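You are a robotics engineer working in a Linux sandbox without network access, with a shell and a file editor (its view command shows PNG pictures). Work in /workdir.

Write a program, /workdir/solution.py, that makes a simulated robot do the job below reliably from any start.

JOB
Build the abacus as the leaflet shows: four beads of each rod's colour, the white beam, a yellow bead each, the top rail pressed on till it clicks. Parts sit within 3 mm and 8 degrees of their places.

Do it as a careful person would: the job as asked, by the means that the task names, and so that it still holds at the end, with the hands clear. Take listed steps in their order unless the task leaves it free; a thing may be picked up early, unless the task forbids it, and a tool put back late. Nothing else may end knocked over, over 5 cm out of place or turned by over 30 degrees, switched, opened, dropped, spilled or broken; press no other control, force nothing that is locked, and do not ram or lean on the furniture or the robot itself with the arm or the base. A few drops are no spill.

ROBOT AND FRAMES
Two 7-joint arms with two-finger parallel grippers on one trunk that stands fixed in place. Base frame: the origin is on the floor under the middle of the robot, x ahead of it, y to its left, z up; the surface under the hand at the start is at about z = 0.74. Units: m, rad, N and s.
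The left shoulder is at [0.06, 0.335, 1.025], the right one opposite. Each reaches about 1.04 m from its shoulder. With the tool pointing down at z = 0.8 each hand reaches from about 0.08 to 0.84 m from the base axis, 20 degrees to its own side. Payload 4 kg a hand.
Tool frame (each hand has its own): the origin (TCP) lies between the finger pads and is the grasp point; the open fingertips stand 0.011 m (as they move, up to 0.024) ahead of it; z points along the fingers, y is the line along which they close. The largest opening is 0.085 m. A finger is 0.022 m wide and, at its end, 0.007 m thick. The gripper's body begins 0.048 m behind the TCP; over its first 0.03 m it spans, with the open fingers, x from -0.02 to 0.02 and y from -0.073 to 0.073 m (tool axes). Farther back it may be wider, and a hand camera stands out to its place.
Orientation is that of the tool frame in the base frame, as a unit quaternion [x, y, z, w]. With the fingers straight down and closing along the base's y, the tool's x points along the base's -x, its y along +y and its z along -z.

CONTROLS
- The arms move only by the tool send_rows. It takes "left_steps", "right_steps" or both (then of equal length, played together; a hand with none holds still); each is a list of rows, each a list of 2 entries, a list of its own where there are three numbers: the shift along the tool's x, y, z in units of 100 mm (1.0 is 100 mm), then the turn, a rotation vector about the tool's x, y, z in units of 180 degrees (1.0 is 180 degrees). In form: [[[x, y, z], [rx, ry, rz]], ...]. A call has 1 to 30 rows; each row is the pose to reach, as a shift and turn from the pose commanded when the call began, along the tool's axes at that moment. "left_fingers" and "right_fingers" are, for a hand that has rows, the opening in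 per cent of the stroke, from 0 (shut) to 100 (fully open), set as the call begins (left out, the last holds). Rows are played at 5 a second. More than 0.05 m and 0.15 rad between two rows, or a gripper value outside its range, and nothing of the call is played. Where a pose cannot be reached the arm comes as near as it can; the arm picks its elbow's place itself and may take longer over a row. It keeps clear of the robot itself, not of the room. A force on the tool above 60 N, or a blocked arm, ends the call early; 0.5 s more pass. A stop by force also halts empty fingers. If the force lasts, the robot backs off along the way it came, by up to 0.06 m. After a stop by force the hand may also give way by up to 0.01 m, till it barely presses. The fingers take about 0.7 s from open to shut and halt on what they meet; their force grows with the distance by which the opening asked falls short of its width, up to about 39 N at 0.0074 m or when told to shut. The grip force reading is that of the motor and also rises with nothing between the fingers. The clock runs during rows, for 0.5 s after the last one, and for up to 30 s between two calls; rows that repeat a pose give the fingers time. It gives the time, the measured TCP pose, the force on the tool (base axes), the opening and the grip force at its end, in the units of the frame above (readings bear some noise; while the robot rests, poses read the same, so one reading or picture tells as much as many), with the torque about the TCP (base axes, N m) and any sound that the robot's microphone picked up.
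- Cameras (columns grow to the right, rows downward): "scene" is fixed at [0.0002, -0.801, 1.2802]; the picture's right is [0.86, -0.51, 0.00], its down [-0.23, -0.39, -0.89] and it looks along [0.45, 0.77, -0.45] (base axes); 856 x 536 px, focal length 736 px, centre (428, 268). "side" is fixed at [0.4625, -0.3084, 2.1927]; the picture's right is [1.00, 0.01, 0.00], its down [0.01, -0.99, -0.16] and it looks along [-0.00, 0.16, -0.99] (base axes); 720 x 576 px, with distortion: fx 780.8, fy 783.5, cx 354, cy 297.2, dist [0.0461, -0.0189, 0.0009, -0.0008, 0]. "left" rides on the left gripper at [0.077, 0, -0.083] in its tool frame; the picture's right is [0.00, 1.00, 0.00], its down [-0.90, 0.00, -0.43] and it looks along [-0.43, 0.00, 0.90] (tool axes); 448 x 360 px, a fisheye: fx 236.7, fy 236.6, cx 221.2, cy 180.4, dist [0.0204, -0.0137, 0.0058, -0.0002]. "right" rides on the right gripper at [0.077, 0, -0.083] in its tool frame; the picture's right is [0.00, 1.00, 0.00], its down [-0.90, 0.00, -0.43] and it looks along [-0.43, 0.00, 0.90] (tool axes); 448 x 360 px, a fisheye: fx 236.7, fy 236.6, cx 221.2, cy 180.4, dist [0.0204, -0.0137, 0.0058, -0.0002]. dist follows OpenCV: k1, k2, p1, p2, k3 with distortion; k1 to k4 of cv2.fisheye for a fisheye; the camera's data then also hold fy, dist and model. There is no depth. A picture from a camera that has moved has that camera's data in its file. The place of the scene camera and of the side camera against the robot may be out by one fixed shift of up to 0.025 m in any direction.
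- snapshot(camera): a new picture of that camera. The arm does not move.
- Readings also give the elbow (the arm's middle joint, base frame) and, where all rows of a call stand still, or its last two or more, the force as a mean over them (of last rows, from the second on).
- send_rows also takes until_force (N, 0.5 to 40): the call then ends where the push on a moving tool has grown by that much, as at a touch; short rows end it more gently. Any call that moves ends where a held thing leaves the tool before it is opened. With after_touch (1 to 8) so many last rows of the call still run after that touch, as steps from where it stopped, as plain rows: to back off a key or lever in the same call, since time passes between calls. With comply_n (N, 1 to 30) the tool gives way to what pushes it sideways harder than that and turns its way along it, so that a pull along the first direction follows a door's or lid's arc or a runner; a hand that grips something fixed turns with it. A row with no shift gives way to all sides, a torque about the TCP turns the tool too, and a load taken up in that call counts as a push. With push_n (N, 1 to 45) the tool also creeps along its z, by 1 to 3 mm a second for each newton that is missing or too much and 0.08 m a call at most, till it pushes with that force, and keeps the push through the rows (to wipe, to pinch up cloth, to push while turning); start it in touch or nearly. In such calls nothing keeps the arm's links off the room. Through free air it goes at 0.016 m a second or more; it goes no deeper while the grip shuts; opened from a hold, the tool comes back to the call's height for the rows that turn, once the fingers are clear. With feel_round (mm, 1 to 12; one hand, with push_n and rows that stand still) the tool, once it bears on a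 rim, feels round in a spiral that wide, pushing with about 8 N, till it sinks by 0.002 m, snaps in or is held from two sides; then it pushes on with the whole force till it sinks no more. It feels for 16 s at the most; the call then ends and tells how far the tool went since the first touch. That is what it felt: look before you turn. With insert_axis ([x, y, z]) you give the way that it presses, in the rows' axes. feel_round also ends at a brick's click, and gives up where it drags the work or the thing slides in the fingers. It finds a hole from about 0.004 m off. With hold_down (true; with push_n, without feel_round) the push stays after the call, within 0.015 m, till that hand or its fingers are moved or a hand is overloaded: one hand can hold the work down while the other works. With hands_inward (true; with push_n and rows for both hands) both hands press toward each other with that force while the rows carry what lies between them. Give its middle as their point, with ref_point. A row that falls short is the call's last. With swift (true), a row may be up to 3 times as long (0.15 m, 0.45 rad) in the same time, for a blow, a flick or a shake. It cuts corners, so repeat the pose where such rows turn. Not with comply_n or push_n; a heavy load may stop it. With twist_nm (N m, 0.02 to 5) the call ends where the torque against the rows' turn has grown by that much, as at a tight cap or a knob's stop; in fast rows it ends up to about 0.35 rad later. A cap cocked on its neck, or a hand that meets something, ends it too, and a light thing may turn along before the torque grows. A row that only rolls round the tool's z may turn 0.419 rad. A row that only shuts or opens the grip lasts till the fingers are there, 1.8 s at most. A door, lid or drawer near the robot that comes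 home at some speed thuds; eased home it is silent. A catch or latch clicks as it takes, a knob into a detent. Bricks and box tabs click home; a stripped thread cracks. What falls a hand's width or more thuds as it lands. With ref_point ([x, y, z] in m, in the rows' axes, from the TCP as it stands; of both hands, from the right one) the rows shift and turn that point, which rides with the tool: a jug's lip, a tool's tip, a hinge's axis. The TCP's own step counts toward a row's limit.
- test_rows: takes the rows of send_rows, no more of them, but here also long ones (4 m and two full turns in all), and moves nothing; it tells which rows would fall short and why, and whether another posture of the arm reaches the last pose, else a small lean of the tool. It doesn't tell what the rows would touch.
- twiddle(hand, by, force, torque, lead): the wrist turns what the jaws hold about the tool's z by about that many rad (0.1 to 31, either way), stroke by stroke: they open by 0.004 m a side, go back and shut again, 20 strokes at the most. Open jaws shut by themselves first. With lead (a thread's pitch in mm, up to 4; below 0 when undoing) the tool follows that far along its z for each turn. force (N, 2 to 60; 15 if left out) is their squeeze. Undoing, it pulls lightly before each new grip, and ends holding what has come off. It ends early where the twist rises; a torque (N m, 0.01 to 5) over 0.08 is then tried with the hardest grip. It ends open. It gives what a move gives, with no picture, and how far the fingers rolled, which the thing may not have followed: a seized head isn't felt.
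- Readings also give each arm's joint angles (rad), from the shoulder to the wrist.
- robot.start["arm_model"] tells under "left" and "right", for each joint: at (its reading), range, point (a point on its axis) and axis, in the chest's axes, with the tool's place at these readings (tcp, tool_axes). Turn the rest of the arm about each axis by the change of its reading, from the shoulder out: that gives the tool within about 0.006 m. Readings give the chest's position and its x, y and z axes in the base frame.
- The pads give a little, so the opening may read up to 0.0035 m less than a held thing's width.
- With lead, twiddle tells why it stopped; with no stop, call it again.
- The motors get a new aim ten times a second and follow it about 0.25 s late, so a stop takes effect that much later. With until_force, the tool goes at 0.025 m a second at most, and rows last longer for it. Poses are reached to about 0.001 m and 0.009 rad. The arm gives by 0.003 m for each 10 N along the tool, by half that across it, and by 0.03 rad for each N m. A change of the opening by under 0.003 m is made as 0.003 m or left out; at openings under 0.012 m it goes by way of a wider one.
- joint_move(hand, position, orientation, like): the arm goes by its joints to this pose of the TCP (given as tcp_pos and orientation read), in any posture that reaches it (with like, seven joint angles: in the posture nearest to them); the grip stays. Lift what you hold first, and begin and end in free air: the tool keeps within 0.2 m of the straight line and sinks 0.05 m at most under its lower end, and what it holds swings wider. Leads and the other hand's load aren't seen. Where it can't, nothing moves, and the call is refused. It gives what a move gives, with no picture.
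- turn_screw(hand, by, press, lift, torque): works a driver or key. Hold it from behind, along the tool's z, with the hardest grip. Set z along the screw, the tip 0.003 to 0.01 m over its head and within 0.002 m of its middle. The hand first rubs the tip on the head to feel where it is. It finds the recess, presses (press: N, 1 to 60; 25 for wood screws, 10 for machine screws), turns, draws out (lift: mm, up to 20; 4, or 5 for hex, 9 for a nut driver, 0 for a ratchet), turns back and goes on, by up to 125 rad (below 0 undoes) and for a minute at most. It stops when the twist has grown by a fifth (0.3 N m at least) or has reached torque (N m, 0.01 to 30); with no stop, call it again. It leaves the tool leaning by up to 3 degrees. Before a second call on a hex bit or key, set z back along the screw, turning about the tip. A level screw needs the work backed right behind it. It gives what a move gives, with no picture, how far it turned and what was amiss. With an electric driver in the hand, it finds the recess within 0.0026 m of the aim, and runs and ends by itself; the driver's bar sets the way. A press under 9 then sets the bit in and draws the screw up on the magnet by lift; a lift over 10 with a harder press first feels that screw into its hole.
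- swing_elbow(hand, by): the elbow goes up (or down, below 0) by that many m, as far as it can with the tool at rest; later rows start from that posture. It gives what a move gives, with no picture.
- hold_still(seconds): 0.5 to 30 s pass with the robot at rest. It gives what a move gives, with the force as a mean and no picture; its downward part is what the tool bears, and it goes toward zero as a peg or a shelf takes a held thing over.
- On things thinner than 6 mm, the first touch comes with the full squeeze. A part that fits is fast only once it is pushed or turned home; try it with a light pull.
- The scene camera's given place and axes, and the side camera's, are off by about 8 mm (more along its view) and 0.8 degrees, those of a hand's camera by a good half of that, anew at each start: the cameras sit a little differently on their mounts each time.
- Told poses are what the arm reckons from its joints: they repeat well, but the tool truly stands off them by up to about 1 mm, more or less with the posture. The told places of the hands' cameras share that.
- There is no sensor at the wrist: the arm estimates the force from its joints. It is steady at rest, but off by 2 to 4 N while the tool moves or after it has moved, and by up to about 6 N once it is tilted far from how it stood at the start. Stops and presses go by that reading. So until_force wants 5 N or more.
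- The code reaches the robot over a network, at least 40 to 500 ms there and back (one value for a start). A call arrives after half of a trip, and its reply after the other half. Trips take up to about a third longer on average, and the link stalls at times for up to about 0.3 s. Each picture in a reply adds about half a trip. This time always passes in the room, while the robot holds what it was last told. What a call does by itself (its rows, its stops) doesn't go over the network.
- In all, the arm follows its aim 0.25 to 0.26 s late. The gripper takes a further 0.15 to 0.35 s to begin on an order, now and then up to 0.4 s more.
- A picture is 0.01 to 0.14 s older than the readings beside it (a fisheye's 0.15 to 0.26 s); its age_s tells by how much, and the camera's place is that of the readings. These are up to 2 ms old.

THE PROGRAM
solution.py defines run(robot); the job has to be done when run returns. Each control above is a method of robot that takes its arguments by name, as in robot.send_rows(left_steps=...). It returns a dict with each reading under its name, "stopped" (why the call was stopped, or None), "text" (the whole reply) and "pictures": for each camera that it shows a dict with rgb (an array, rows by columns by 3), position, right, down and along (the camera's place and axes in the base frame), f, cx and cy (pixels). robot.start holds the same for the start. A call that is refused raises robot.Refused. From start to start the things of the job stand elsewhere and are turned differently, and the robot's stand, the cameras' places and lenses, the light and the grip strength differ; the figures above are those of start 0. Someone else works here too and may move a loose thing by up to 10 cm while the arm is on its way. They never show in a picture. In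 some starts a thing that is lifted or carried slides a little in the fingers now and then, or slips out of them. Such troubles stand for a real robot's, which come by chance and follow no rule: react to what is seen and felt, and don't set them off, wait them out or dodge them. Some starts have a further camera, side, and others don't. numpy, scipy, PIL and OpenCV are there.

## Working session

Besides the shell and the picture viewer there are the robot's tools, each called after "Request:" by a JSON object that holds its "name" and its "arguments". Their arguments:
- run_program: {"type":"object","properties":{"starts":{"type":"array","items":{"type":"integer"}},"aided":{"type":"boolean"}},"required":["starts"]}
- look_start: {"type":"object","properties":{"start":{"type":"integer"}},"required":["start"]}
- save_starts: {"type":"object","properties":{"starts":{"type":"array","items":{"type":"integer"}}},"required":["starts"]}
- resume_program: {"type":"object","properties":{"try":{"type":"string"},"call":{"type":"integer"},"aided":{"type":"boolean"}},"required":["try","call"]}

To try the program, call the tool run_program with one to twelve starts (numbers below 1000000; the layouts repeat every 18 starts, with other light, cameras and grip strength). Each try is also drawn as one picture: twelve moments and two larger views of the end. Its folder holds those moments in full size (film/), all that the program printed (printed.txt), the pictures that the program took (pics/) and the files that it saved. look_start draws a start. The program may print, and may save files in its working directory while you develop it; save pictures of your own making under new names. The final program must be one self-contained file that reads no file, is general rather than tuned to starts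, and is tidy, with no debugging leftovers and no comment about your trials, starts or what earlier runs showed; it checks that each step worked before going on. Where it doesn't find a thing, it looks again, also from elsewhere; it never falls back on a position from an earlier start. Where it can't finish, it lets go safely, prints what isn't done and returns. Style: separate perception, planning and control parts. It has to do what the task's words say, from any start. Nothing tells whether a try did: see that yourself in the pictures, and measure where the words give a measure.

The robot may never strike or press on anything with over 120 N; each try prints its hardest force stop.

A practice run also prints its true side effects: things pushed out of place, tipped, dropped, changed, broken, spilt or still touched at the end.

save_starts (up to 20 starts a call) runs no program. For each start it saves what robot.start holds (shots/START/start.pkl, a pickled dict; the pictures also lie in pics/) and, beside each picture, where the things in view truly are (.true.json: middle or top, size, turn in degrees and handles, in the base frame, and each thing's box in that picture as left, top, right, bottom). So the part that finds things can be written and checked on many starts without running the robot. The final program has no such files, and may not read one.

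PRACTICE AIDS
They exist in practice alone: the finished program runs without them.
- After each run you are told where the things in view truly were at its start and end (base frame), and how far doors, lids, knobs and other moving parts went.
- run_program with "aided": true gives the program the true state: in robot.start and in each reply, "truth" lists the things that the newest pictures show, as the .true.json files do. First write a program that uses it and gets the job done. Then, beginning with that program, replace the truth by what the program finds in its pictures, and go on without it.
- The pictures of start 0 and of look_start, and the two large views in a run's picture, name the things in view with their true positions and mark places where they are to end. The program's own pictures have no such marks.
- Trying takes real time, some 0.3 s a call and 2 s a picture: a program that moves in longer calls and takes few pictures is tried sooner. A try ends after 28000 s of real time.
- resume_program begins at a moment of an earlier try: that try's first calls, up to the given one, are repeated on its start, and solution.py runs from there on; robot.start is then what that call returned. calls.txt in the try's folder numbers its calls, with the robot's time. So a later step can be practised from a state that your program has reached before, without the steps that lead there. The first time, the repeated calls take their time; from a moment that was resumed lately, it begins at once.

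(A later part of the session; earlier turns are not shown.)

```bash
cd /workdir && cat src/30_fit.py src/40_search.py
```

```text
# ============================================================================
# Perception
# ============================================================================

FISHEYE_CIRCLE = 1.04
GAMMA = 2.2
OUTLINE_STEP = 2.0
MOUNT_SPREAD = np.array([4 * MM, 4 * MM, 7 * MM] + [0.6 * DEG] * 3)
TOLD_SPREAD = np.array([0.5 * MM] * 3 + [0.1 * DEG] * 3)


class Mount:
    """How a camera truly sits against its told place, in its own axes."""

    def __init__(self):
        self.pose = np.eye(4)


class View:
    """One picture of a hand's fisheye camera, with the tool's pose and the fingers' opening at that time."""

    def __init__(self, picture, mount, tool, opening):
        self.rgb = np.asarray(picture["rgb"], np.float32)
        self.light = (self.rgb / 255) ** GAMMA
        self.height, self.width = self.rgb.shape[:2]
        axes = np.array([picture["right"], picture["down"], picture["along"]], float).T
        self.told = frame(picture["position"], Rotation.from_matrix(axes).as_matrix())
        self.mount, self.error = mount, np.eye(4)
        self.hand = Body("hand", finger_solids(round(opening, 4)) + [PALM], tool)
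        self.focal = np.array([picture["f"], picture["fy"]], float)
        self.centre = np.array([picture["cx"], picture["cy"]], float)
        self.dist = np.array(picture["dist"], float)
        self.paints = classify(self.rgb)

    @property
    def pose(self):
        return self.told @ self.mount.pose @ self.error

    @property
    def eye(self):
        return self.pose[:3, 3]

    def lens(self, points):
        """Pixels of points given in the camera's axes."""
        x, y, z = points[..., 0], points[..., 1], points[..., 2]
        k = self.dist
        r = np.maximum(np.hypot(x, y), 1e-9)
        t = np.minimum(np.arctan2(r, z), 1.5)
        scale = t * (1 + t ** 2 * (k[0] + t ** 2 * (k[1] + t ** 2 * (k[2] + t ** 2 * k[3])))) / r
        return np.stack([x * scale, y * scale], -1) * self.focal + self.centre

    def project(self, points):
        return self.lens(apply(inverse(self.pose), points))

    def sees(self, points, margin=4):
        """Which points are in the picture and not behind the camera's own hand."""
        pixels = self.project(points)
        seen = np.all((pixels > margin) & (pixels < np.array([self.width, self.height]) - 1 - margin), axis=1)
        seen &= np.linalg.norm((pixels - self.centre) / (self.focal - margin), axis=1) < FISHEYE_CIRCLE
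        seen[seen] = ~self.hand.hides(self.eye, points[seen], 2 * MM)
        return seen


def classify(rgb):
    """Maps that rise by about 1 from a paint's surroundings to the paint itself."""
    smooth = cv2.GaussianBlur(rgb, (0, 0), 0.7)
    hue, sat, value = cv2.split(cv2.cvtColor(smooth / 255, cv2.COLOR_RGB2HSV))
    hue = np.where(hue > 300, hue - 360, hue)
    table = ramp(hue, 38, 48) * ramp(hue, 185, 175) * ramp(sat, 0.36, 0.3) * ramp(sat, 0.03, 0.06)
    greenness = np.log(smooth + 5) @ np.float32([-0.5, 1, -0.5])
    bare = (table > 0.5) & (value > 0.25)
    usual_value, usual_greenness = (np.median(value[bare]), np.median(greenness[bare])) if bare.sum() > 2000 else (0.5, 0.1)
    value = value / usual_value
    lit = ramp(value, 0.15, 0.3)
    paints = {
        "red": ramp(hue, -25, -15) * ramp(hue, 13, 9) * ramp(sat, 0.35, 0.5) * ramp(value, 0.25, 0.4),
        "yellow": ramp(hue, 34, 39) * ramp(hue, 62, 55) * ramp(sat, 0.5, 0.66) * lit,
        "green": ramp(hue, 80, 100) * ramp(hue, 170, 155) * ramp(sat, 0.27, 0.38) * lit,
        "blue": ramp(hue, 208, 215) * ramp(hue, 255, 245) * ramp(sat, 0.34, 0.47) * lit,
        "brown": (ramp(hue, -15, 0) * ramp(hue, 40, 30) * ramp(sat, 0.12, 0.22) * ramp(sat, 0.8, 0.7)
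                  * ramp(value - (28 - hue).clip(0, 10) * 0.06, 0.95, 0.75) * ramp(value, 0.1, 0.2)),
        "board": (ramp(hue, 23, 27) * ramp(hue, 47, 42) * ramp(sat, 0.25, 0.32) * ramp(sat, 0.68, 0.62)
                  * ramp(value, 0.6, 0.8)),
        "table": table * ramp(value, 0.35, 0.5),
        "paper": ramp(value * (1 - sat), 0.8, 1.3) * ramp(usual_greenness - greenness, 0.02, 0.045),
        "white": np.log(smooth[..., 2] + 10) / 0.3,
        "hole": -np.log(smooth.max(2) + 10) / 0.4,
    }
    paints["wood"] = 0.7 * paints["brown"] - np.log(smooth[..., 1] + 10) / 0.7
    return {name: share.astype(np.float32) for name, share in paints.items()}


def sample(image, pixels):
    """The image's values at any array of pixels."""
    flat = np.ascontiguousarray(pixels, np.float32).reshape(-1, 2)
    rows = -(-len(flat) // 1024)
    grid = np.zeros((max(rows, 1) * 1024, 2), np.float32)
    grid[:len(flat)] = flat
    values = cv2.remap(image, grid.reshape(-1, 1024, 2), None, cv2.INTER_LINEAR, borderMode=cv2.BORDER_REPLICATE)
    return values.reshape((-1,) + image.shape[2:])[:len(flat)].reshape(pixels.shape[:-1] + image.shape[2:])


class Trace:
    """Where the outline of a body is found in one view, within reach pixels of where it should be."""

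    def __init__(self, view, body, others, reach):
        self.view, self.body = view, body
        self._lay_out(others)
        if len(self.points):
            self._search(reach)

    def _lay_out(self, others):
        """Spreads points along the outline, but not where it is hidden or has the same paint behind it."""
        view, body = self.view, self.body
        eye = apply(inverse(body.pose), view.eye)
        rows = []
        for index, solid in enumerate(body.solids):
            if solid.paint:
                points, ways, lengths = solid.outline(eye, OUTLINE_STEP / view.focal[0])
                outward = np.cross(ways, points - eye)
                outward *= np.sign(np.sum(outward * (points - solid.middle), axis=1))[:, None]
                rows.append(np.c_[points, unit(outward), ways, lengths, np.full(len(points), index)])
        rows = np.concatenate(rows)
        rows = rows[view.sees(apply(body.pose, rows[:, :3]))]
        paints = np.array([solid.paint or "" for solid in body.solids])
        for other in [body] + [other for other in others if other is not body]:
            into = inverse(other.pose) @ body.pose
            for index, solid in enumerate(other.solids + other.cargo):
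                if len(rows) and not solid.mark:
                    owner = rows[:, 10].astype(int)
                    grow, sunk = (-0.1 * MM, 2.5 * MM) if other is body else (MM, 0.0)
                    entry = solid.entry(apply(into, eye), apply(into, rows[:, :3]), grow)
                    lost = entry < 1 - sunk / np.linalg.norm(rows[:, :3] - eye, axis=1)
                    lost |= np.isfinite(entry) & (paints[owner] == solid.paint)
                    rows = rows[~lost | ((owner == index) & (other is body))]
        self.points, self.lengths, self.solid = rows[:, :3], rows[:, 9], rows[:, 10].astype(int)
        self.pixels, outer, ahead = (view.project(apply(body.pose, self.points + 0.1 * MM * step))
                                     for step in (0, rows[:, 3:6], rows[:, 6:9]))
        self.normals = unit(ahead - self.pixels)[:, ::-1] * [1, -1]
        self.normals *= np.sign(np.sum(self.normals * (outer - self.pixels), axis=1))[:, None]
        self.offsets, self.strengths = np.zeros(len(rows)), np.zeros(len(rows))

    def _search(self, reach):
        """Looks across the outline, in half pixels, for a change where the paint ends, sharper than a highlight's."""
        margin = 6
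        steps = np.arange(-round(2 * reach) - margin, round(2 * reach) + margin + 1) * 0.5
        lines = self.pixels[:, None] + self.normals[:, None] * steps[:, None]
        beside = (self.normals[:, ::-1] * [1, -1])[:, None]
        colour = sum(sample(self.view.light, lines + k * beside) for k in (-1, 0, 1)) / 3
        colour *= 255 / GAMMA * (colour.mean(axis=(1, 2), keepdims=True) + 0.005) ** (1 / GAMMA - 1)
        share = np.zeros(lines.shape[:2], np.float32)
        for index in np.unique(self.solid):
            mine = self.solid == index
            paint = self.body.solids[index].paint
            share[mine] = -0.09 * steps if paint == "edge" else sample(self.view.paints[paint], lines[mine])

        def at(values, step):
            return values[:, margin + step:values.shape[1] - margin + step]

        change = np.linalg.norm(at(colour, 1) - at(colour, -1), axis=2)
        sharp = ramp(change / (np.linalg.norm(at(colour, 5) - at(colour, -5), axis=2) + 1e-6), 0.23, 0.31)
        leaving = (np.maximum(at(share, -3), at(share, -6)) - at(share, 3)).clip(0, 1)
        steps = steps[margin:-margin]
        peak = np.zeros(change.shape, bool)
        peak[:, 1:-1] = (change[:, 1:-1] >= change[:, :-2]) & (change[:, 1:-1] > change[:, 2:])
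        strength = peak * ramp(change, 3, 14) * sharp * leaving
        best = (strength * np.sqrt(change) * np.exp(-0.5 * (steps / reach) ** 2)).argmax(1).clip(1, len(steps) - 2)
        row = np.arange(len(best))
        before, top, after = change[row, best - 1], change[row, best], change[row, best + 1]
        between = 0.25 * (before - after) / np.minimum(before - 2 * top + after, -1e-6)
        self.offsets = steps[best] + between.clip(-0.25, 0.25)
        self.strengths = strength[row, best]

    def equations(self):
        """The pixel residuals, and their slopes for the body's and for the camera's six freedoms."""
        camera = self.view.pose
        world = apply(self.body.pose, self.points)
        local = apply(inverse(camera), world)
        pixels = self.view.lens(local)
        slope = np.stack([np.sum((self.view.lens(local + step) - pixels) * self.normals, axis=1)
                          for step in np.eye(3) * 1e-6], 1) / 1e-6
        outer = slope @ camera[:3, :3].T
        residual = np.sum((pixels - self.pixels) * self.normals, axis=1) - self.offsets
        return (residual, np.c_[outer, np.cross(world - self.body.place, outer)],
                -np.c_[slope, np.cross(local, slope)])

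    def match(self):
        """The length of outline in pixels that should show, and the length that does."""
        found = (self.strengths > 0.15) & (np.abs(self.offsets) < 1.0)
        return OUTLINE_STEP * np.array([self.lengths.sum(), self.lengths[found].sum()])


def fit(bodies, views, others=(), reaches=(6, 4, 2.5, 1.5, 1.5), calibrate=False):
    """Moves the bodies till their outlines lie on the pictures' edges.

    With calibrate, the cameras' mounts and the small error of each told place are fitted too.
    """
    mounts = list({id(view.mount): view.mount for view in views}.values()) if calibrate else []
    unknowns = list(bodies) + mounts + (list(views) if calibrate else [])
    slot = {id(thing): np.arange(6 * i, 6 * i + 6) for i, thing in enumerate(unknowns)}
    screens = list(bodies) + list(others)
    for reach in reaches:
        traces = [Trace(view, body, screens, reach) for view in views for body in bodies]
        traces = [trace for trace in traces if trace.strengths.sum() > 2]
        for _ in range(3):
            normal, pull = np.zeros((6 * len(unknowns),) * 2), np.zeros(6 * len(unknowns))

            def add(index, slopes, residual, weight):
                normal[np.ix_(index, index)] += slopes.T @ (slopes * weight[:, None])
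                pull[index] -= slopes.T @ (residual * weight)

            def hold(thing, shift, spin, spread, axes=np.eye(3)):
                slopes = np.kron(np.eye(2), axes.T)
                add(slot[id(thing)], slopes, slopes @ np.r_[shift, rotvec(spin)], 1 / spread ** 2)

            for trace in traces:
                residual, of_body, of_camera = trace.equations()
                weight = trace.strengths * trace.lengths / (1 + (residual / (0.3 * reach)) ** 2)
                if calibrate:
                    index = np.r_[slot[id(trace.body)], slot[id(trace.view.mount)], slot[id(trace.view)]]
                    add(index, np.c_[of_body, of_camera, of_camera], residual, weight)
                else:
                    add(slot[id(trace.body)], of_body, residual, weight)
            for body in bodies:
                hold(body, body.place - body.prior[:3, 3], body.pose[:3, :3] @ body.prior[:3, :3].T,
                     body.spread, body.axes)
            for mount in mounts:
                hold(mount, mount.pose[:3, 3], mount.pose[:3, :3], MOUNT_SPREAD)
            for view in views if calibrate else ():
                hold(view, view.error[:3, 3], view.error[:3, :3], TOLD_SPREAD)
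            step = np.linalg.solve(normal, pull)
            for body in bodies:
                shift, spin = step[slot[id(body)]].reshape(2, 3)
                body.pose = frame(body.place + shift, turn(spin) @ body.pose[:3, :3])
            for mount in mounts:
                shift, spin = step[slot[id(mount)]].reshape(2, 3)
                mount.pose = mount.pose @ frame(shift, turn(spin))
            for view in views if calibrate else ():
                shift, spin = step[slot[id(view)]].reshape(2, 3)
                view.error = view.error @ frame(shift, turn(spin))


def match(body, views, others=()):
    """How many pixels of a body's outline should show in the views, and the share of them that does."""
    due, found = sum((Trace(view, body, others, 2.0).match() for view in views), np.zeros(2))
    return due, found / max(due, 1.0)


class Floorplan:
    """The views laid onto one level of the room, cell by cell."""

    def __init__(self, views, z, area, cell, hiders=()):
        (x0, x1), (y0, y1) = area
        self.z, self.cell = z, cell
        self.xs, self.ys = np.arange(x0, x1, cell), np.arange(y0, y1, cell)
        self.shape = len(self.xs), len(self.ys)
        points = np.stack([*np.meshgrid(self.xs, self.ys, indexing="ij"), np.full(self.shape, z)], -1).reshape(-1, 3)
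        self.layers = []
        for view in views:
            steep = -unit(points - view.eye)[:, 2]
            seen = steep > 0.4
            seen[seen] = view.sees(points[seen])
            for body in hiders:
                seen[seen] = ~body.hides(view.eye, points[seen], 2 * MM)
            self.layers.append((view, view.project(points), (seen * steep ** 4).reshape(self.shape)))
        self.weight = sum(weight for _, _, weight in self.layers)
        self.seen = (self.weight > 0).astype(np.float32)

    def paint(self, name):
        total = sum(sample(view.paints[name], pixels).reshape(self.shape) * weight
                    for view, pixels, weight in self.layers)
        return (total / np.maximum(self.weight, 1e-9)).astype(np.float32)

    def peaks(self, name, pattern, size, yaws, count, apart):
        """The best (contrast, place, yaw) of a pattern that gives the masks of a thing and of its surroundings."""
        paint = self.paint(name)
        steps = np.arange(-int(size / self.cell), int(size / self.cell) + 1) * self.cell
        dx, dy = np.meshgrid(steps, steps, indexing="ij")
        scores = []
        for yaw in yaws:
            means, shown = [], True
            for mask in pattern(dx * np.cos(yaw) + dy * np.sin(yaw), dy * np.cos(yaw) - dx * np.sin(yaw)):
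                kernel = (mask / mask.sum()).astype(np.float32)
                total, share = (cv2.filter2D(image, -1, kernel, borderType=cv2.BORDER_CONSTANT)
                                for image in (paint, self.seen))
                means.append(total / np.maximum(share, 0.01))
                shown = shown & (share > 0.5)
            scores.append(np.where(shown, means[0] - means[1], 0))
        best, which = np.max(scores, 0), np.argmax(scores, 0)
        found = []
        while len(found) < count and best.max() > 0.2:
            i, j = np.unravel_index(best.argmax(), self.shape)
            found.append((best[i, j], np.array([self.xs[i], self.ys[j], self.z]), yaws[which[i, j]]))
            best[np.hypot(*np.meshgrid(self.xs - self.xs[i], self.ys - self.ys[j], indexing="ij")) < apart] = 0
        return found


HALF_TURN = np.arange(-90, 90, 4) * DEG


def rectangle(length, width, rim):
    def pattern(x, y):
        out = np.maximum(np.abs(x) - length / 2, np.abs(y) - width / 2)
        return out < -2 * MM, (out > 4 * MM) & (out < 4 * MM + rim)
    return pattern


def disc(x, y):
    r = np.hypot(x, y)
    return (r > 6 * MM) & (r < 16 * MM), (r > 25 * MM) & (r < 33 * MM)


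def leaflet_foot(x, y):
    return ((x > 0) & (x < 0.014) & (np.abs(y) < 0.21),
            (x > -0.02) & (x < 0.014) & (np.abs(y) < 0.24) & ((x < -0.004) | (np.abs(y) > 0.215)))


def around(place, radius):
    return (place[0] - radius, place[0] + radius), (place[1] - radius, place[1] + radius)


def showing(body, views, others=(), count=5):
    """The views that show most of a body."""
    probes = apply(body.pose, np.concatenate([solid.corners[::max(1, len(solid.corners) // 12)]
                                              for solid in body.bulk]))
    rated = []
    for view in views:
        seen = view.sees(probes)
        for other in others:
            if other is not body and seen.any():
                seen[seen] = ~other.hides(view.eye, probes[seen])
        if seen.mean() > 0.25:
            rated.append((seen.mean() / np.linalg.norm(view.eye - body.place), view))
    return [view for _, view in sorted(rated, key=lambda pair: -pair[0])[:count]]


def fit_and_rate(body, views, others, reaches):
    """Fits a body and gives the share of its outline that the views bear out."""
    fit([body], views, others, reaches)
    due, share = match(body, views, others)
    return share if due > 30 else 0.0


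def best_fitted(guesses, views, others, least, reaches=(10, 7, 4, 2.5, 1.5), possible=bool):
    """The guess that the pictures bear out best once it is fitted, if any is possible and does well enough."""
    rated = [(fit_and_rate(body, showing(body, views, others), others, reaches), body) for body in guesses]
    rated = [(share, body) for share, body in rated if share >= least and possible(body)]
    return max(rated, key=lambda pair: pair[0], default=(0, None))[1]


def read_dots(base, views, others):
    """The colours of the three dots by the rods, and how clearly the faintest of them shows."""
    colours, clearness = [], []
    for x in RODS:
        point = apply(base.pose, np.array([[x * MM, DOT_SIDE * MM, PLATE_TOP + MM]]))
        shares = [[sample(view.paints[colour], view.project(point))[0] for colour in ROD_COLOURS] for view in views
                  if view.sees(point)[0] and not any(body.hides(view.eye, point)[0] for body in [base, *others])]
        shares = np.mean(shares, axis=0) if shares else np.zeros(3)
        colours.append(ROD_COLOURS[shares.argmax()])
        clearness.append(shares.max())
    return tuple(colours), min(clearness) if len(set(colours)) == 3 else 0.0


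def find_base(views, cargo, others, calibrate):
    """The base and the colours of its rods; None if it does not show. With calibrate, the mounts are fitted too."""
    def forget_calibration():
        for view in views if calibrate else ():
            view.mount.pose = view.error = np.eye(4)

    plan = Floorplan(views, TABLE_Z + PLATE_TOP, TABLE_AREA, 4 * MM, others)
    for _, place, yaw in plan.peaks("brown", rectangle(0.21, 0.08, 0.02), 0.14, HALF_TURN, 8, 0.04):
        for half_turn in (0, np.pi):
            base = Body("base", base_solids(), upright(place - UP * PLATE_TOP, yaw + half_turn), cargo)
            nearest = showing(base, views, others, 8)
            fit([base.expect(0.02, MM, 0.2 * DEG, 0.2)], nearest, others, (14, 12, 9, 6, 4, 2.5, 2), calibrate)
            dots, clearness = read_dots(base, views, others)
            if match(base, nearest, others)[1] > 0.55 and clearness > 0.3:
                return base, dots
            forget_calibration()
    return None


def find_leaflet(views):
    plan = Floorplan(views, TABLE_Z + 5 * MM, ((0.6, 1.1), TABLE_AREA[1]), 4 * MM)
    lean = frame(axes=turn(Y * LEAFLET_LEAN))
    guesses = [Body("leaflet", LEAFLET, upright(place, yaw) @ lean).expect(0.02, 2 * MM, 0.5 * DEG, 0.1)
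               for _, place, yaw in plan.peaks("paper", leaflet_foot, 0.25, np.arange(-30, 31, 2) * DEG, 8, 0.04)]
    return best_fitted(guesses, views, (), 0.4)


def find_boards(views, others):
    plan = Floorplan(views, TABLE_Z + BOARD_THICKNESS, TABLE_AREA, 6 * MM, others)
    boards = []
    for contrast, place, yaw in plan.peaks("board", rectangle(0.3, 0.25, 0.02), 0.23, HALF_TURN, 2, 0.25):
        if contrast > 0.35:
            board = Body("board", BOARD, upright(place - UP * BOARD_THICKNESS, yaw))
            fit([board.expect(0.01, 0.1 * MM, 0.01 * DEG, 0.1)], showing(board, views), others, (10, 7, 4, 2.5, 1.5))
            boards.append(board)
    return boards


def find_table_edge(views):
    """The y of the table's left edge, or None."""
    plan = Floorplan(views, TABLE_Z, ((0.3, 0.7), (0.4, 0.9)), 5 * MM)
    table = ndimage.uniform_filter(plan.paint("table"), 3) > 0.5
    ends = [plan.ys[np.flatnonzero(row)[-1]] for row in table if row.any()]
    return float(np.median(ends)) if len(ends) > 10 else None


def painted_points(paint, views, others, area):
    """Points in the room over an area that show a paint from all sides, where no known thing accounts for it."""
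    (x0, x1), (y0, y1) = area
    points = np.mgrid[x0:x1:0.008, y0:y1:0.008, TABLE_Z + 0.01:TABLE_Z + 0.2:0.008].reshape(3, -1).T
    ayes, noes = np.zeros((2, len(points)))
    for view in views:
        seen = view.sees(points)
        for other in others:
            seen[seen] = ~other.hides(view.eye, view.eye + 5 * (points[seen] - view.eye), 2 * MM)
        painted = sample(cv2.dilate(view.paints[paint], None), view.project(points)) > 0.5
        ayes, noes = ayes + (seen & painted), noes + (seen & ~painted)
        points, ayes, noes = (values[noes < 2 + ayes / 3] for values in (points, ayes, noes))
    return points[ayes >= 2 + 3 * noes]


def bar_lines(points, count=2):
    """Poses with their x along the bar-long lines that have most of the points on them."""
    poses = []
    points = points[::len(points) // 3000 + 1]
    while len(poses) < 2 * count and len(points) > 20:
        def on_line(middle, way):
            along = (points - middle) @ way
            return (np.abs(along) < BAR_LENGTH / 2) & (np.sum((points - middle) ** 2, 1) - along ** 2 < 0.014 ** 2)

        pairs = np.random.default_rng(0).choice(points, (1500, 2))
        mine = max((on_line((a + b) / 2, unit(b - a)) for a, b in pairs), key=np.sum)
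        for _ in range(3):
            middle = points[mine].mean(0)
            way = np.linalg.svd(points[mine] - middle, full_matrices=False)[2][0]
            mine = on_line(middle, way)
        across, along = unit(np.cross(UP, way)), (points[mine] - middle) @ way
        poses += [frame(middle + way * shift, np.c_[way, across, np.cross(way, across)])
                  for shift in (along.min() + BAR_LENGTH / 2, along.max() - BAR_LENGTH / 2)]
        points = points[~mine]
    return poses


def find_bar(name, views, others, area):
    """The beam or the rail, or None. Several views find it also where it leans on something or lies on its side."""
    kind, paint = KINDS[name], "paper" if name == "beam" else "brown"
    plan = Floorplan(views, TABLE_Z + 4 * MM + kind.height, area, 3 * MM, others)
    peaks = plan.peaks(paint, rectangle(BAR_LENGTH, kind.width, 0.012), 0.125, HALF_TURN, 4, 0.06)
    guesses = [part(name, upright(place - UP * kind.height / 2, yaw)).expect(0.015, 5 * MM, 1.5 * DEG, 0.1)
               for _, place, yaw in peaks]
    if len(views) > 1:
        guesses += [part(name, pose @ frame(axes=turn(X * roll * DEG))).expect(0.015, 0.015, 15 * DEG, 0.1)
                    for pose in bar_lines(painted_points(paint, views, others, area)) for roll in (0, 45, -45, 90)]

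    def has_room(bar):
        return lowest(bar.bulk, bar.pose) > TABLE_Z - 8 * MM and clearance(bar.bulk, [bar.pose], others)[0] > -4 * MM

    return best_fitted(guesses, views, others, 0.55, possible=has_room)


def holes_show(rail, face, views, others):
    """How clearly holes show in a rail's top (1) or underside (-1); middling where that face is out of sight."""
    spots = [apply(rail.pose, np.array([(x + beside, 0, face * 9) for x in RODS + DOWELS]) * MM)
             for beside in (0, -9, 9)]
    contrasts = [0.2, 0.2]
    for view in views:
        seen = view.sees(spots[0]) & (face * unit(view.eye - spots[0]) @ rail.pose[:3, 2] > 0.3)
        for other in others:
            seen &= ~other.hides(view.eye, spots[0], 2 * MM)
        hole, before, after = (sample(view.paints["hole"], view.project(points)) for points in spots)
        contrasts += list((hole - np.maximum(before, after)).clip(0, 0.8)[seen])
    return np.mean(contrasts)


def holes_down(body, views, others):
    """Turns the rail's pose over if the views show its holes in what was taken for its top."""
    if body.name == "rail" and holes_show(body, 1, views, others) > holes_show(body, -1, views, others) + 0.05:
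        body.pose = body.pose @ SIDES[2]
    return body


def settle_bead(bead, views, others):
    """Fits a bead as lying flat, and as leaning each way where that does not suit the pictures."""
    share = fit_and_rate(bead.expect(8 * MM, 5 * MM, 15 * DEG, 0.01), views, others, (7, 4, 2.5, 1.5))
    trials, place = [(share, bead.pose)], bead.place
    if share < 0.75 or tilt_of(bead.pose) > 6 * DEG:
        leans = [(30, way) for way in range(0, 360, 60)] + [(85, way) for way in range(0, 180, 45)]
        for lean, way in leans:
            if lean < 45 or max(share for share, _ in trials) < 0.6:
                axes = turn(turn(UP * way * DEG) @ X * lean * DEG)
                bead.expect(8 * MM, 5 * MM, 15 * DEG, 15 * DEG, frame(place, axes))
                trials.append((fit_and_rate(bead, views, others, (5, 3, 2, 1.5)), bead.pose))
    share, bead.pose = max(trials, key=lambda pair: pair[0])
    return share


def find_beads(views, others, known, area=TABLE_AREA, floor=TABLE_Z):
    """The loose beads that the views show on or near a floor, besides the known ones."""
    plan = Floorplan(views, floor + 0.014, area, 3 * MM, others)
    found = []

    def is_new(place, apart):
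        return all(bead.name != colour or np.linalg.norm(bead.place - place) > apart for bead in known + found)

    for colour in BEAD_COLOURS:
        for contrast, place, _ in plan.peaks(colour, disc, 0.035, [0.0], 7, 0.028):
            if contrast > 0.3 and is_new(place, 0.018):
                bead = part(colour, frame(place))
                if (settle_bead(bead, showing(bead, views, others, 4), others) > 0.45
                        and floor + 4 * MM < bead.place[2] < floor + 0.06 and is_new(bead.place, 0.015)):
                    found.append(bead)
    return found


def find_in_hand(held, views, others):
    """Fits a part to views, the first from the hand that holds it; gives the share of its outline that shows.

    The pads leave it free to slide along their faces and to pivot between them.
    """
    start, axes = held.pose, views[0].hand.pose[:3, :3]
    pivot, roll = (20 * DEG, 3 * DEG) if is_bead(held.name) else (5 * DEG, 0.1 * DEG)
    trials = []
    for slide, sink, swing in ((0, 0, 0), (1, 0, 0), (-1, 0, 0), (0, 1, 0), (0, 0, 1), (0, 0, -1),
                               (2, 0, 0), (-2, 0, 0), (0, 0, 2), (0, 0, -2)):
        guess = frame(start[:3, 3] + axes @ [slide, 0, sink] * 6 * MM, turn(axes[:, 1] * swing * pivot) @ start[:3, :3])
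        held.expect_along(axes, np.array([4, 1, 3]) * MM, (roll, 0.4 * pivot, roll), guess)
        share = fit_and_rate(held, views, others, (8, 5, 3, 2, 1.5, 1.5))
        distance, angle = offset(start, held.pose)
        trials.append((share - 2 * distance - 0.03 * angle / pivot, share, held.pose))
        if share > 0.95:
            break
    _, share, held.pose = max(trials, key=lambda trial: trial[0])
    holes_down(held, views, others)
    return share


def bead_shows(bead, view, others):
    """The share of a bead's top that has its colour in the view, where nothing else could lend it that colour."""
    rings = [(r * np.cos(a), r * np.sin(a), 4) for r in range(7, 17) for a in np.arange(0, 2 * np.pi, 2 / r)]
    points = apply(bead.pose, np.array(rings) * MM)
    points = points[view.sees(points)]
    for other in others:
        eye, local = apply(inverse(other.pose), view.eye), apply(inverse(other.pose), points)
        clear = np.ones(len(points), bool)
        for solid in other.solids + other.cargo:
            alike = solid.paint == bead.name
            clear &= solid.entry(eye, local, 2.5 * MM if alike else MM) > (1e9 if alike else 1)
        points = points[clear]
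    return float(np.mean(sample(view.paints[bead.name], view.project(points)) > 0.5)) if len(points) > 25 else 0.0
```

```bash
cd /workdir && cat src/50_scene.py
```

```text
def on_table(pose):
    return upright((*pose[:2, 3], TABLE_Z), yaw_of(pose))


def upside_up(body):
    """Gives a part that is the same both ways up the pose in which its z points upward; a bead gets no spin."""
    if is_bead(body.name):
        body.pose = frame(body.place, turn_between(UP, body.pose[:3, 2] * np.sign(body.pose[2, 2])))
    elif body.name == "beam" and body.pose[2, 2] < 0:
        body.pose = body.pose @ SIDES[2]
    return body


def lying_pose(body, boards):
    """The pose in which the table and the boards bear a part that lies at this place and yaw, with this side up."""
    side = side_facing(body.name, body.pose)
    width, height = section(body.name, side)
    level = upright(body.place * [1, 1, 0], yaw_of(body.pose))
    length, width = (0.013, 0.013) if is_bead(body.name) else (BAR_LENGTH, width)
    foot = np.array(list(itertools.product(np.linspace(-length, length, 41), np.linspace(-width, width, 14), [0]))) / 2
    floor = np.full(len(foot), TABLE_Z)
    for board in boards:
        on_board = np.abs(apply(inverse(board.pose) @ level, foot)[:, :2]) < board.solids[0].high[:2]
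        floor[on_board.all(axis=1)] = TABLE_Z + BOARD_THICKNESS
    z, along, across = linprog([1, 0, 0], -np.c_[np.ones(len(foot)), foot[:, :2]], -floor, bounds=(None, None)).x
    normal = unit([-along, -across, 1])
    return level @ frame(UP * (z + height / 2 / normal[2]), turn_between(UP, normal)) @ inverse(SIDES[side])


class Scene:
    """What is known of the table, kept up to date from the hands' pictures."""

    NEAREST_WALL = 0.55

    def __init__(self):
        self.table = Body("table", TABLE, frame(UP * TABLE_Z))
        self.wall = Body("wall", WALL, frame(Y * self.NEAREST_WALL))
        self.base = self.leaflet = self.dots = None
        self.boards, self.loose, self.built = [], [], []

    @property
    def standing(self):
        return [body for body in (self.base, self.leaflet) if body]

    @property
    def floors(self):
        foot = [Body("foot", LEAFLET_FOOT, on_table(self.leaflet.pose))] if self.leaflet else []
        return [self.table] + self.boards + foot

    def obstacles(self, but=None):
        return [body for body in self.standing + [self.wall] + self.loose if body is not but]

    def parts(self, name):
        return [body for body in self.loose if body.name == name]

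    def seated(self, step):
        return part(step.name, self.base.pose @ step.seat)

    def place_base(self, views):
        """Searches the views for the base; tells whether it was found."""
        first = self.base is None
        found = find_base(views, [] if first else self.base.cargo, self.standing[1:], calibrate=first)
        if found is None or self.dots not in (None, found[1]):
            return False
        if first:
            self.dots = found[1]
            self.base = Body("base", base_solids(self.dots), found[0].pose)
        self.base.pose = found[0].pose
        return True

    def place_room(self, views):
        self.leaflet = find_leaflet(views) or self.leaflet
        edge = find_table_edge(views)
        if edge:
            self.wall.pose = frame(Y * max(edge, self.NEAREST_WALL))

    def calibrate(self, views):
        """Fits the cameras' mounts to the base and the beads, which all views must show in the same places."""
        beads = [bead.expect(6 * MM, 6 * MM, 10 * DEG, 0.01) for bead in find_beads(views, self.standing, [])]
        self.base.expect(6 * MM, 0.2 * MM, 0.1 * DEG, 2 * DEG, on_table(self.base.pose))
        fit([self.base] + beads, views, self.standing[1:], (7, 5, 3, 2, 1.5, 1.5), calibrate=True)

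    def take_stock(self, views):
        """Finds the boards and all loose parts anew."""
        self.boards = find_boards(views, self.standing) or self.boards
        self.loose = []
        self._discover(views, TABLE_AREA)

    def search(self, views, place, radius):
        """Finds the loose parts round a place anew."""
        self.loose = [body for body in self.loose if flat_distance(body.place, place) > radius]
        self._discover(views, around(place, radius + 0.1))

    def _discover(self, views, area, held=()):
        """Adds the parts that show in an area; with several views also the beads that lie on the base or the beam."""
        for name in ("beam", "rail"):
            if name not in self.built + [body.name for body in self.loose + list(held)]:
                bar = find_bar(name, views, self.standing, area)
                self.loose += [self._rested(bar, views)] if bar else []
        floors = [(area, TABLE_Z)]
        if len(views) > 1 and self.built:
            tops = [PLATE_TOP] + [POST_TOP + KINDS["beam"].height] * ("beam" in self.built)
            floors += [(around(self.base.place, 0.13), TABLE_Z + top) for top in tops]
        for area, floor in floors:
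            beads = find_beads(views, self.standing, self.loose, area, floor)
            self.loose += [self._rested(bead, views) for bead in beads]

    def _rested(self, body, views):
        """Fits a part as it would lie on the table and the boards, if that suits the pictures."""
        free = upside_up(body).pose
        if is_bead(body.name) and tilt_of(free) > 8 * DEG:
            return body
        nearest = showing(body, views, self.standing, 3)
        least = match(body, nearest, self.standing)[1] - 0.2
        for _ in range(2):
            body.expect(3 * MM, 0.02 * MM, 0.01 * DEG, 2 * DEG, lying_pose(body, self.boards))
            share = fit_and_rate(body, nearest, self.standing, (3, 2, 1.5))
        if share < least or abs(body.place[2] - free[2, 3]) > 5 * MM:
            body.pose = free
        return holes_down(upside_up(body), views, self.standing)

    def check_base(self, view, others=()):
        """Whether a view shows the base in its place; None if it is out of sight. A view from close by refits it."""
        base, before = self.base, self.base.pose
        others = [*others, *self.standing[1:]]
        due = match(base, [view], others)[0]
        if due < 120:
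            return None
        base.expect(2 * MM, 0.3 * MM, 0.1 * DEG, 0.5 * DEG, on_table(before))
        shows = fit_and_rate(base, [view], others, (3, 2, 1.5)) > 0.5
        if not shows or flat_distance(view.hand.place, base.place) > 0.15:
            base.pose = before
        return bool(shows) if shows or due > 300 else None

    def still_there(self, body, view):
        """Whether a close view shows a loose part where it was; refits it in its own plane."""
        before = body.pose
        axes = (before @ SIDES[side_facing(body.name, before, -view.hand.pose[:3, 2])])[:3, :3]
        body.expect_along(axes, np.array([2, 2, 0.05]) * MM, np.array([0.05, 0.05, 1]) * DEG)
        share = fit_and_rate(body, [view], self.obstacles(body), (7, 4, 2.5, 1.5))
        return share > 0.4 and offset(before, body.pose)[0] < 4 * MM

    def review(self, views, place, radius, held=()):
        """Brings the parts round a place up to date: refits them, drops those that are gone and adds new ones."""
        for board in self.boards:
            if flat_distance(board.place, place) < 0.2 + radius:
                fit([board.expect(MM, 0.1 * MM, 0.01 * DEG, 0.3 * DEG)], views, self.obstacles(), (3, 2, 1.5))
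        for body in list(self.loose):
            extent = 0 if is_bead(body.name) else BAR_LENGTH / 2
            others = self.obstacles(body) + list(held)
            if flat_distance(body.place, place) < radius + extent and showing(body, views[-1:], others):
                tilt = 8 * DEG if is_bead(body.name) else 2 * DEG
                fit([body.expect(5 * MM, 2 * MM, tilt, 3 * DEG)], views, others, (6, 4, 2.5, 1.5))
                if match(body, views[-1:], others)[1] > 0.5:
                    self._rested(body, views)
                else:
                    self.loose.remove(body)
        self._discover(views[-1:], around(place, radius + 0.1), held)

    def shows_seated(self, step, view):
        """Whether the view shows the step's part in its seat."""
        body = self.seated(step)
        if is_bead(step.name):
            return bead_shows(body, view, [self.base] + self.loose) > 0.4
        share = fit_and_rate(body.expect(MM, MM, 0.5 * DEG, 0.5 * DEG), [view], [self.base], (2.5, 1.5))
        distance, angle = offset(body.pose, body.prior)
        return share > 0.5 and distance < 3 * MM and angle < 4 * DEG

    def build_in(self, step):
        self.base.cargo += [solid.moved(step.seat) for solid in KINDS[step.name].solids if not solid.mark]
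        self.built.append(step.name)
```

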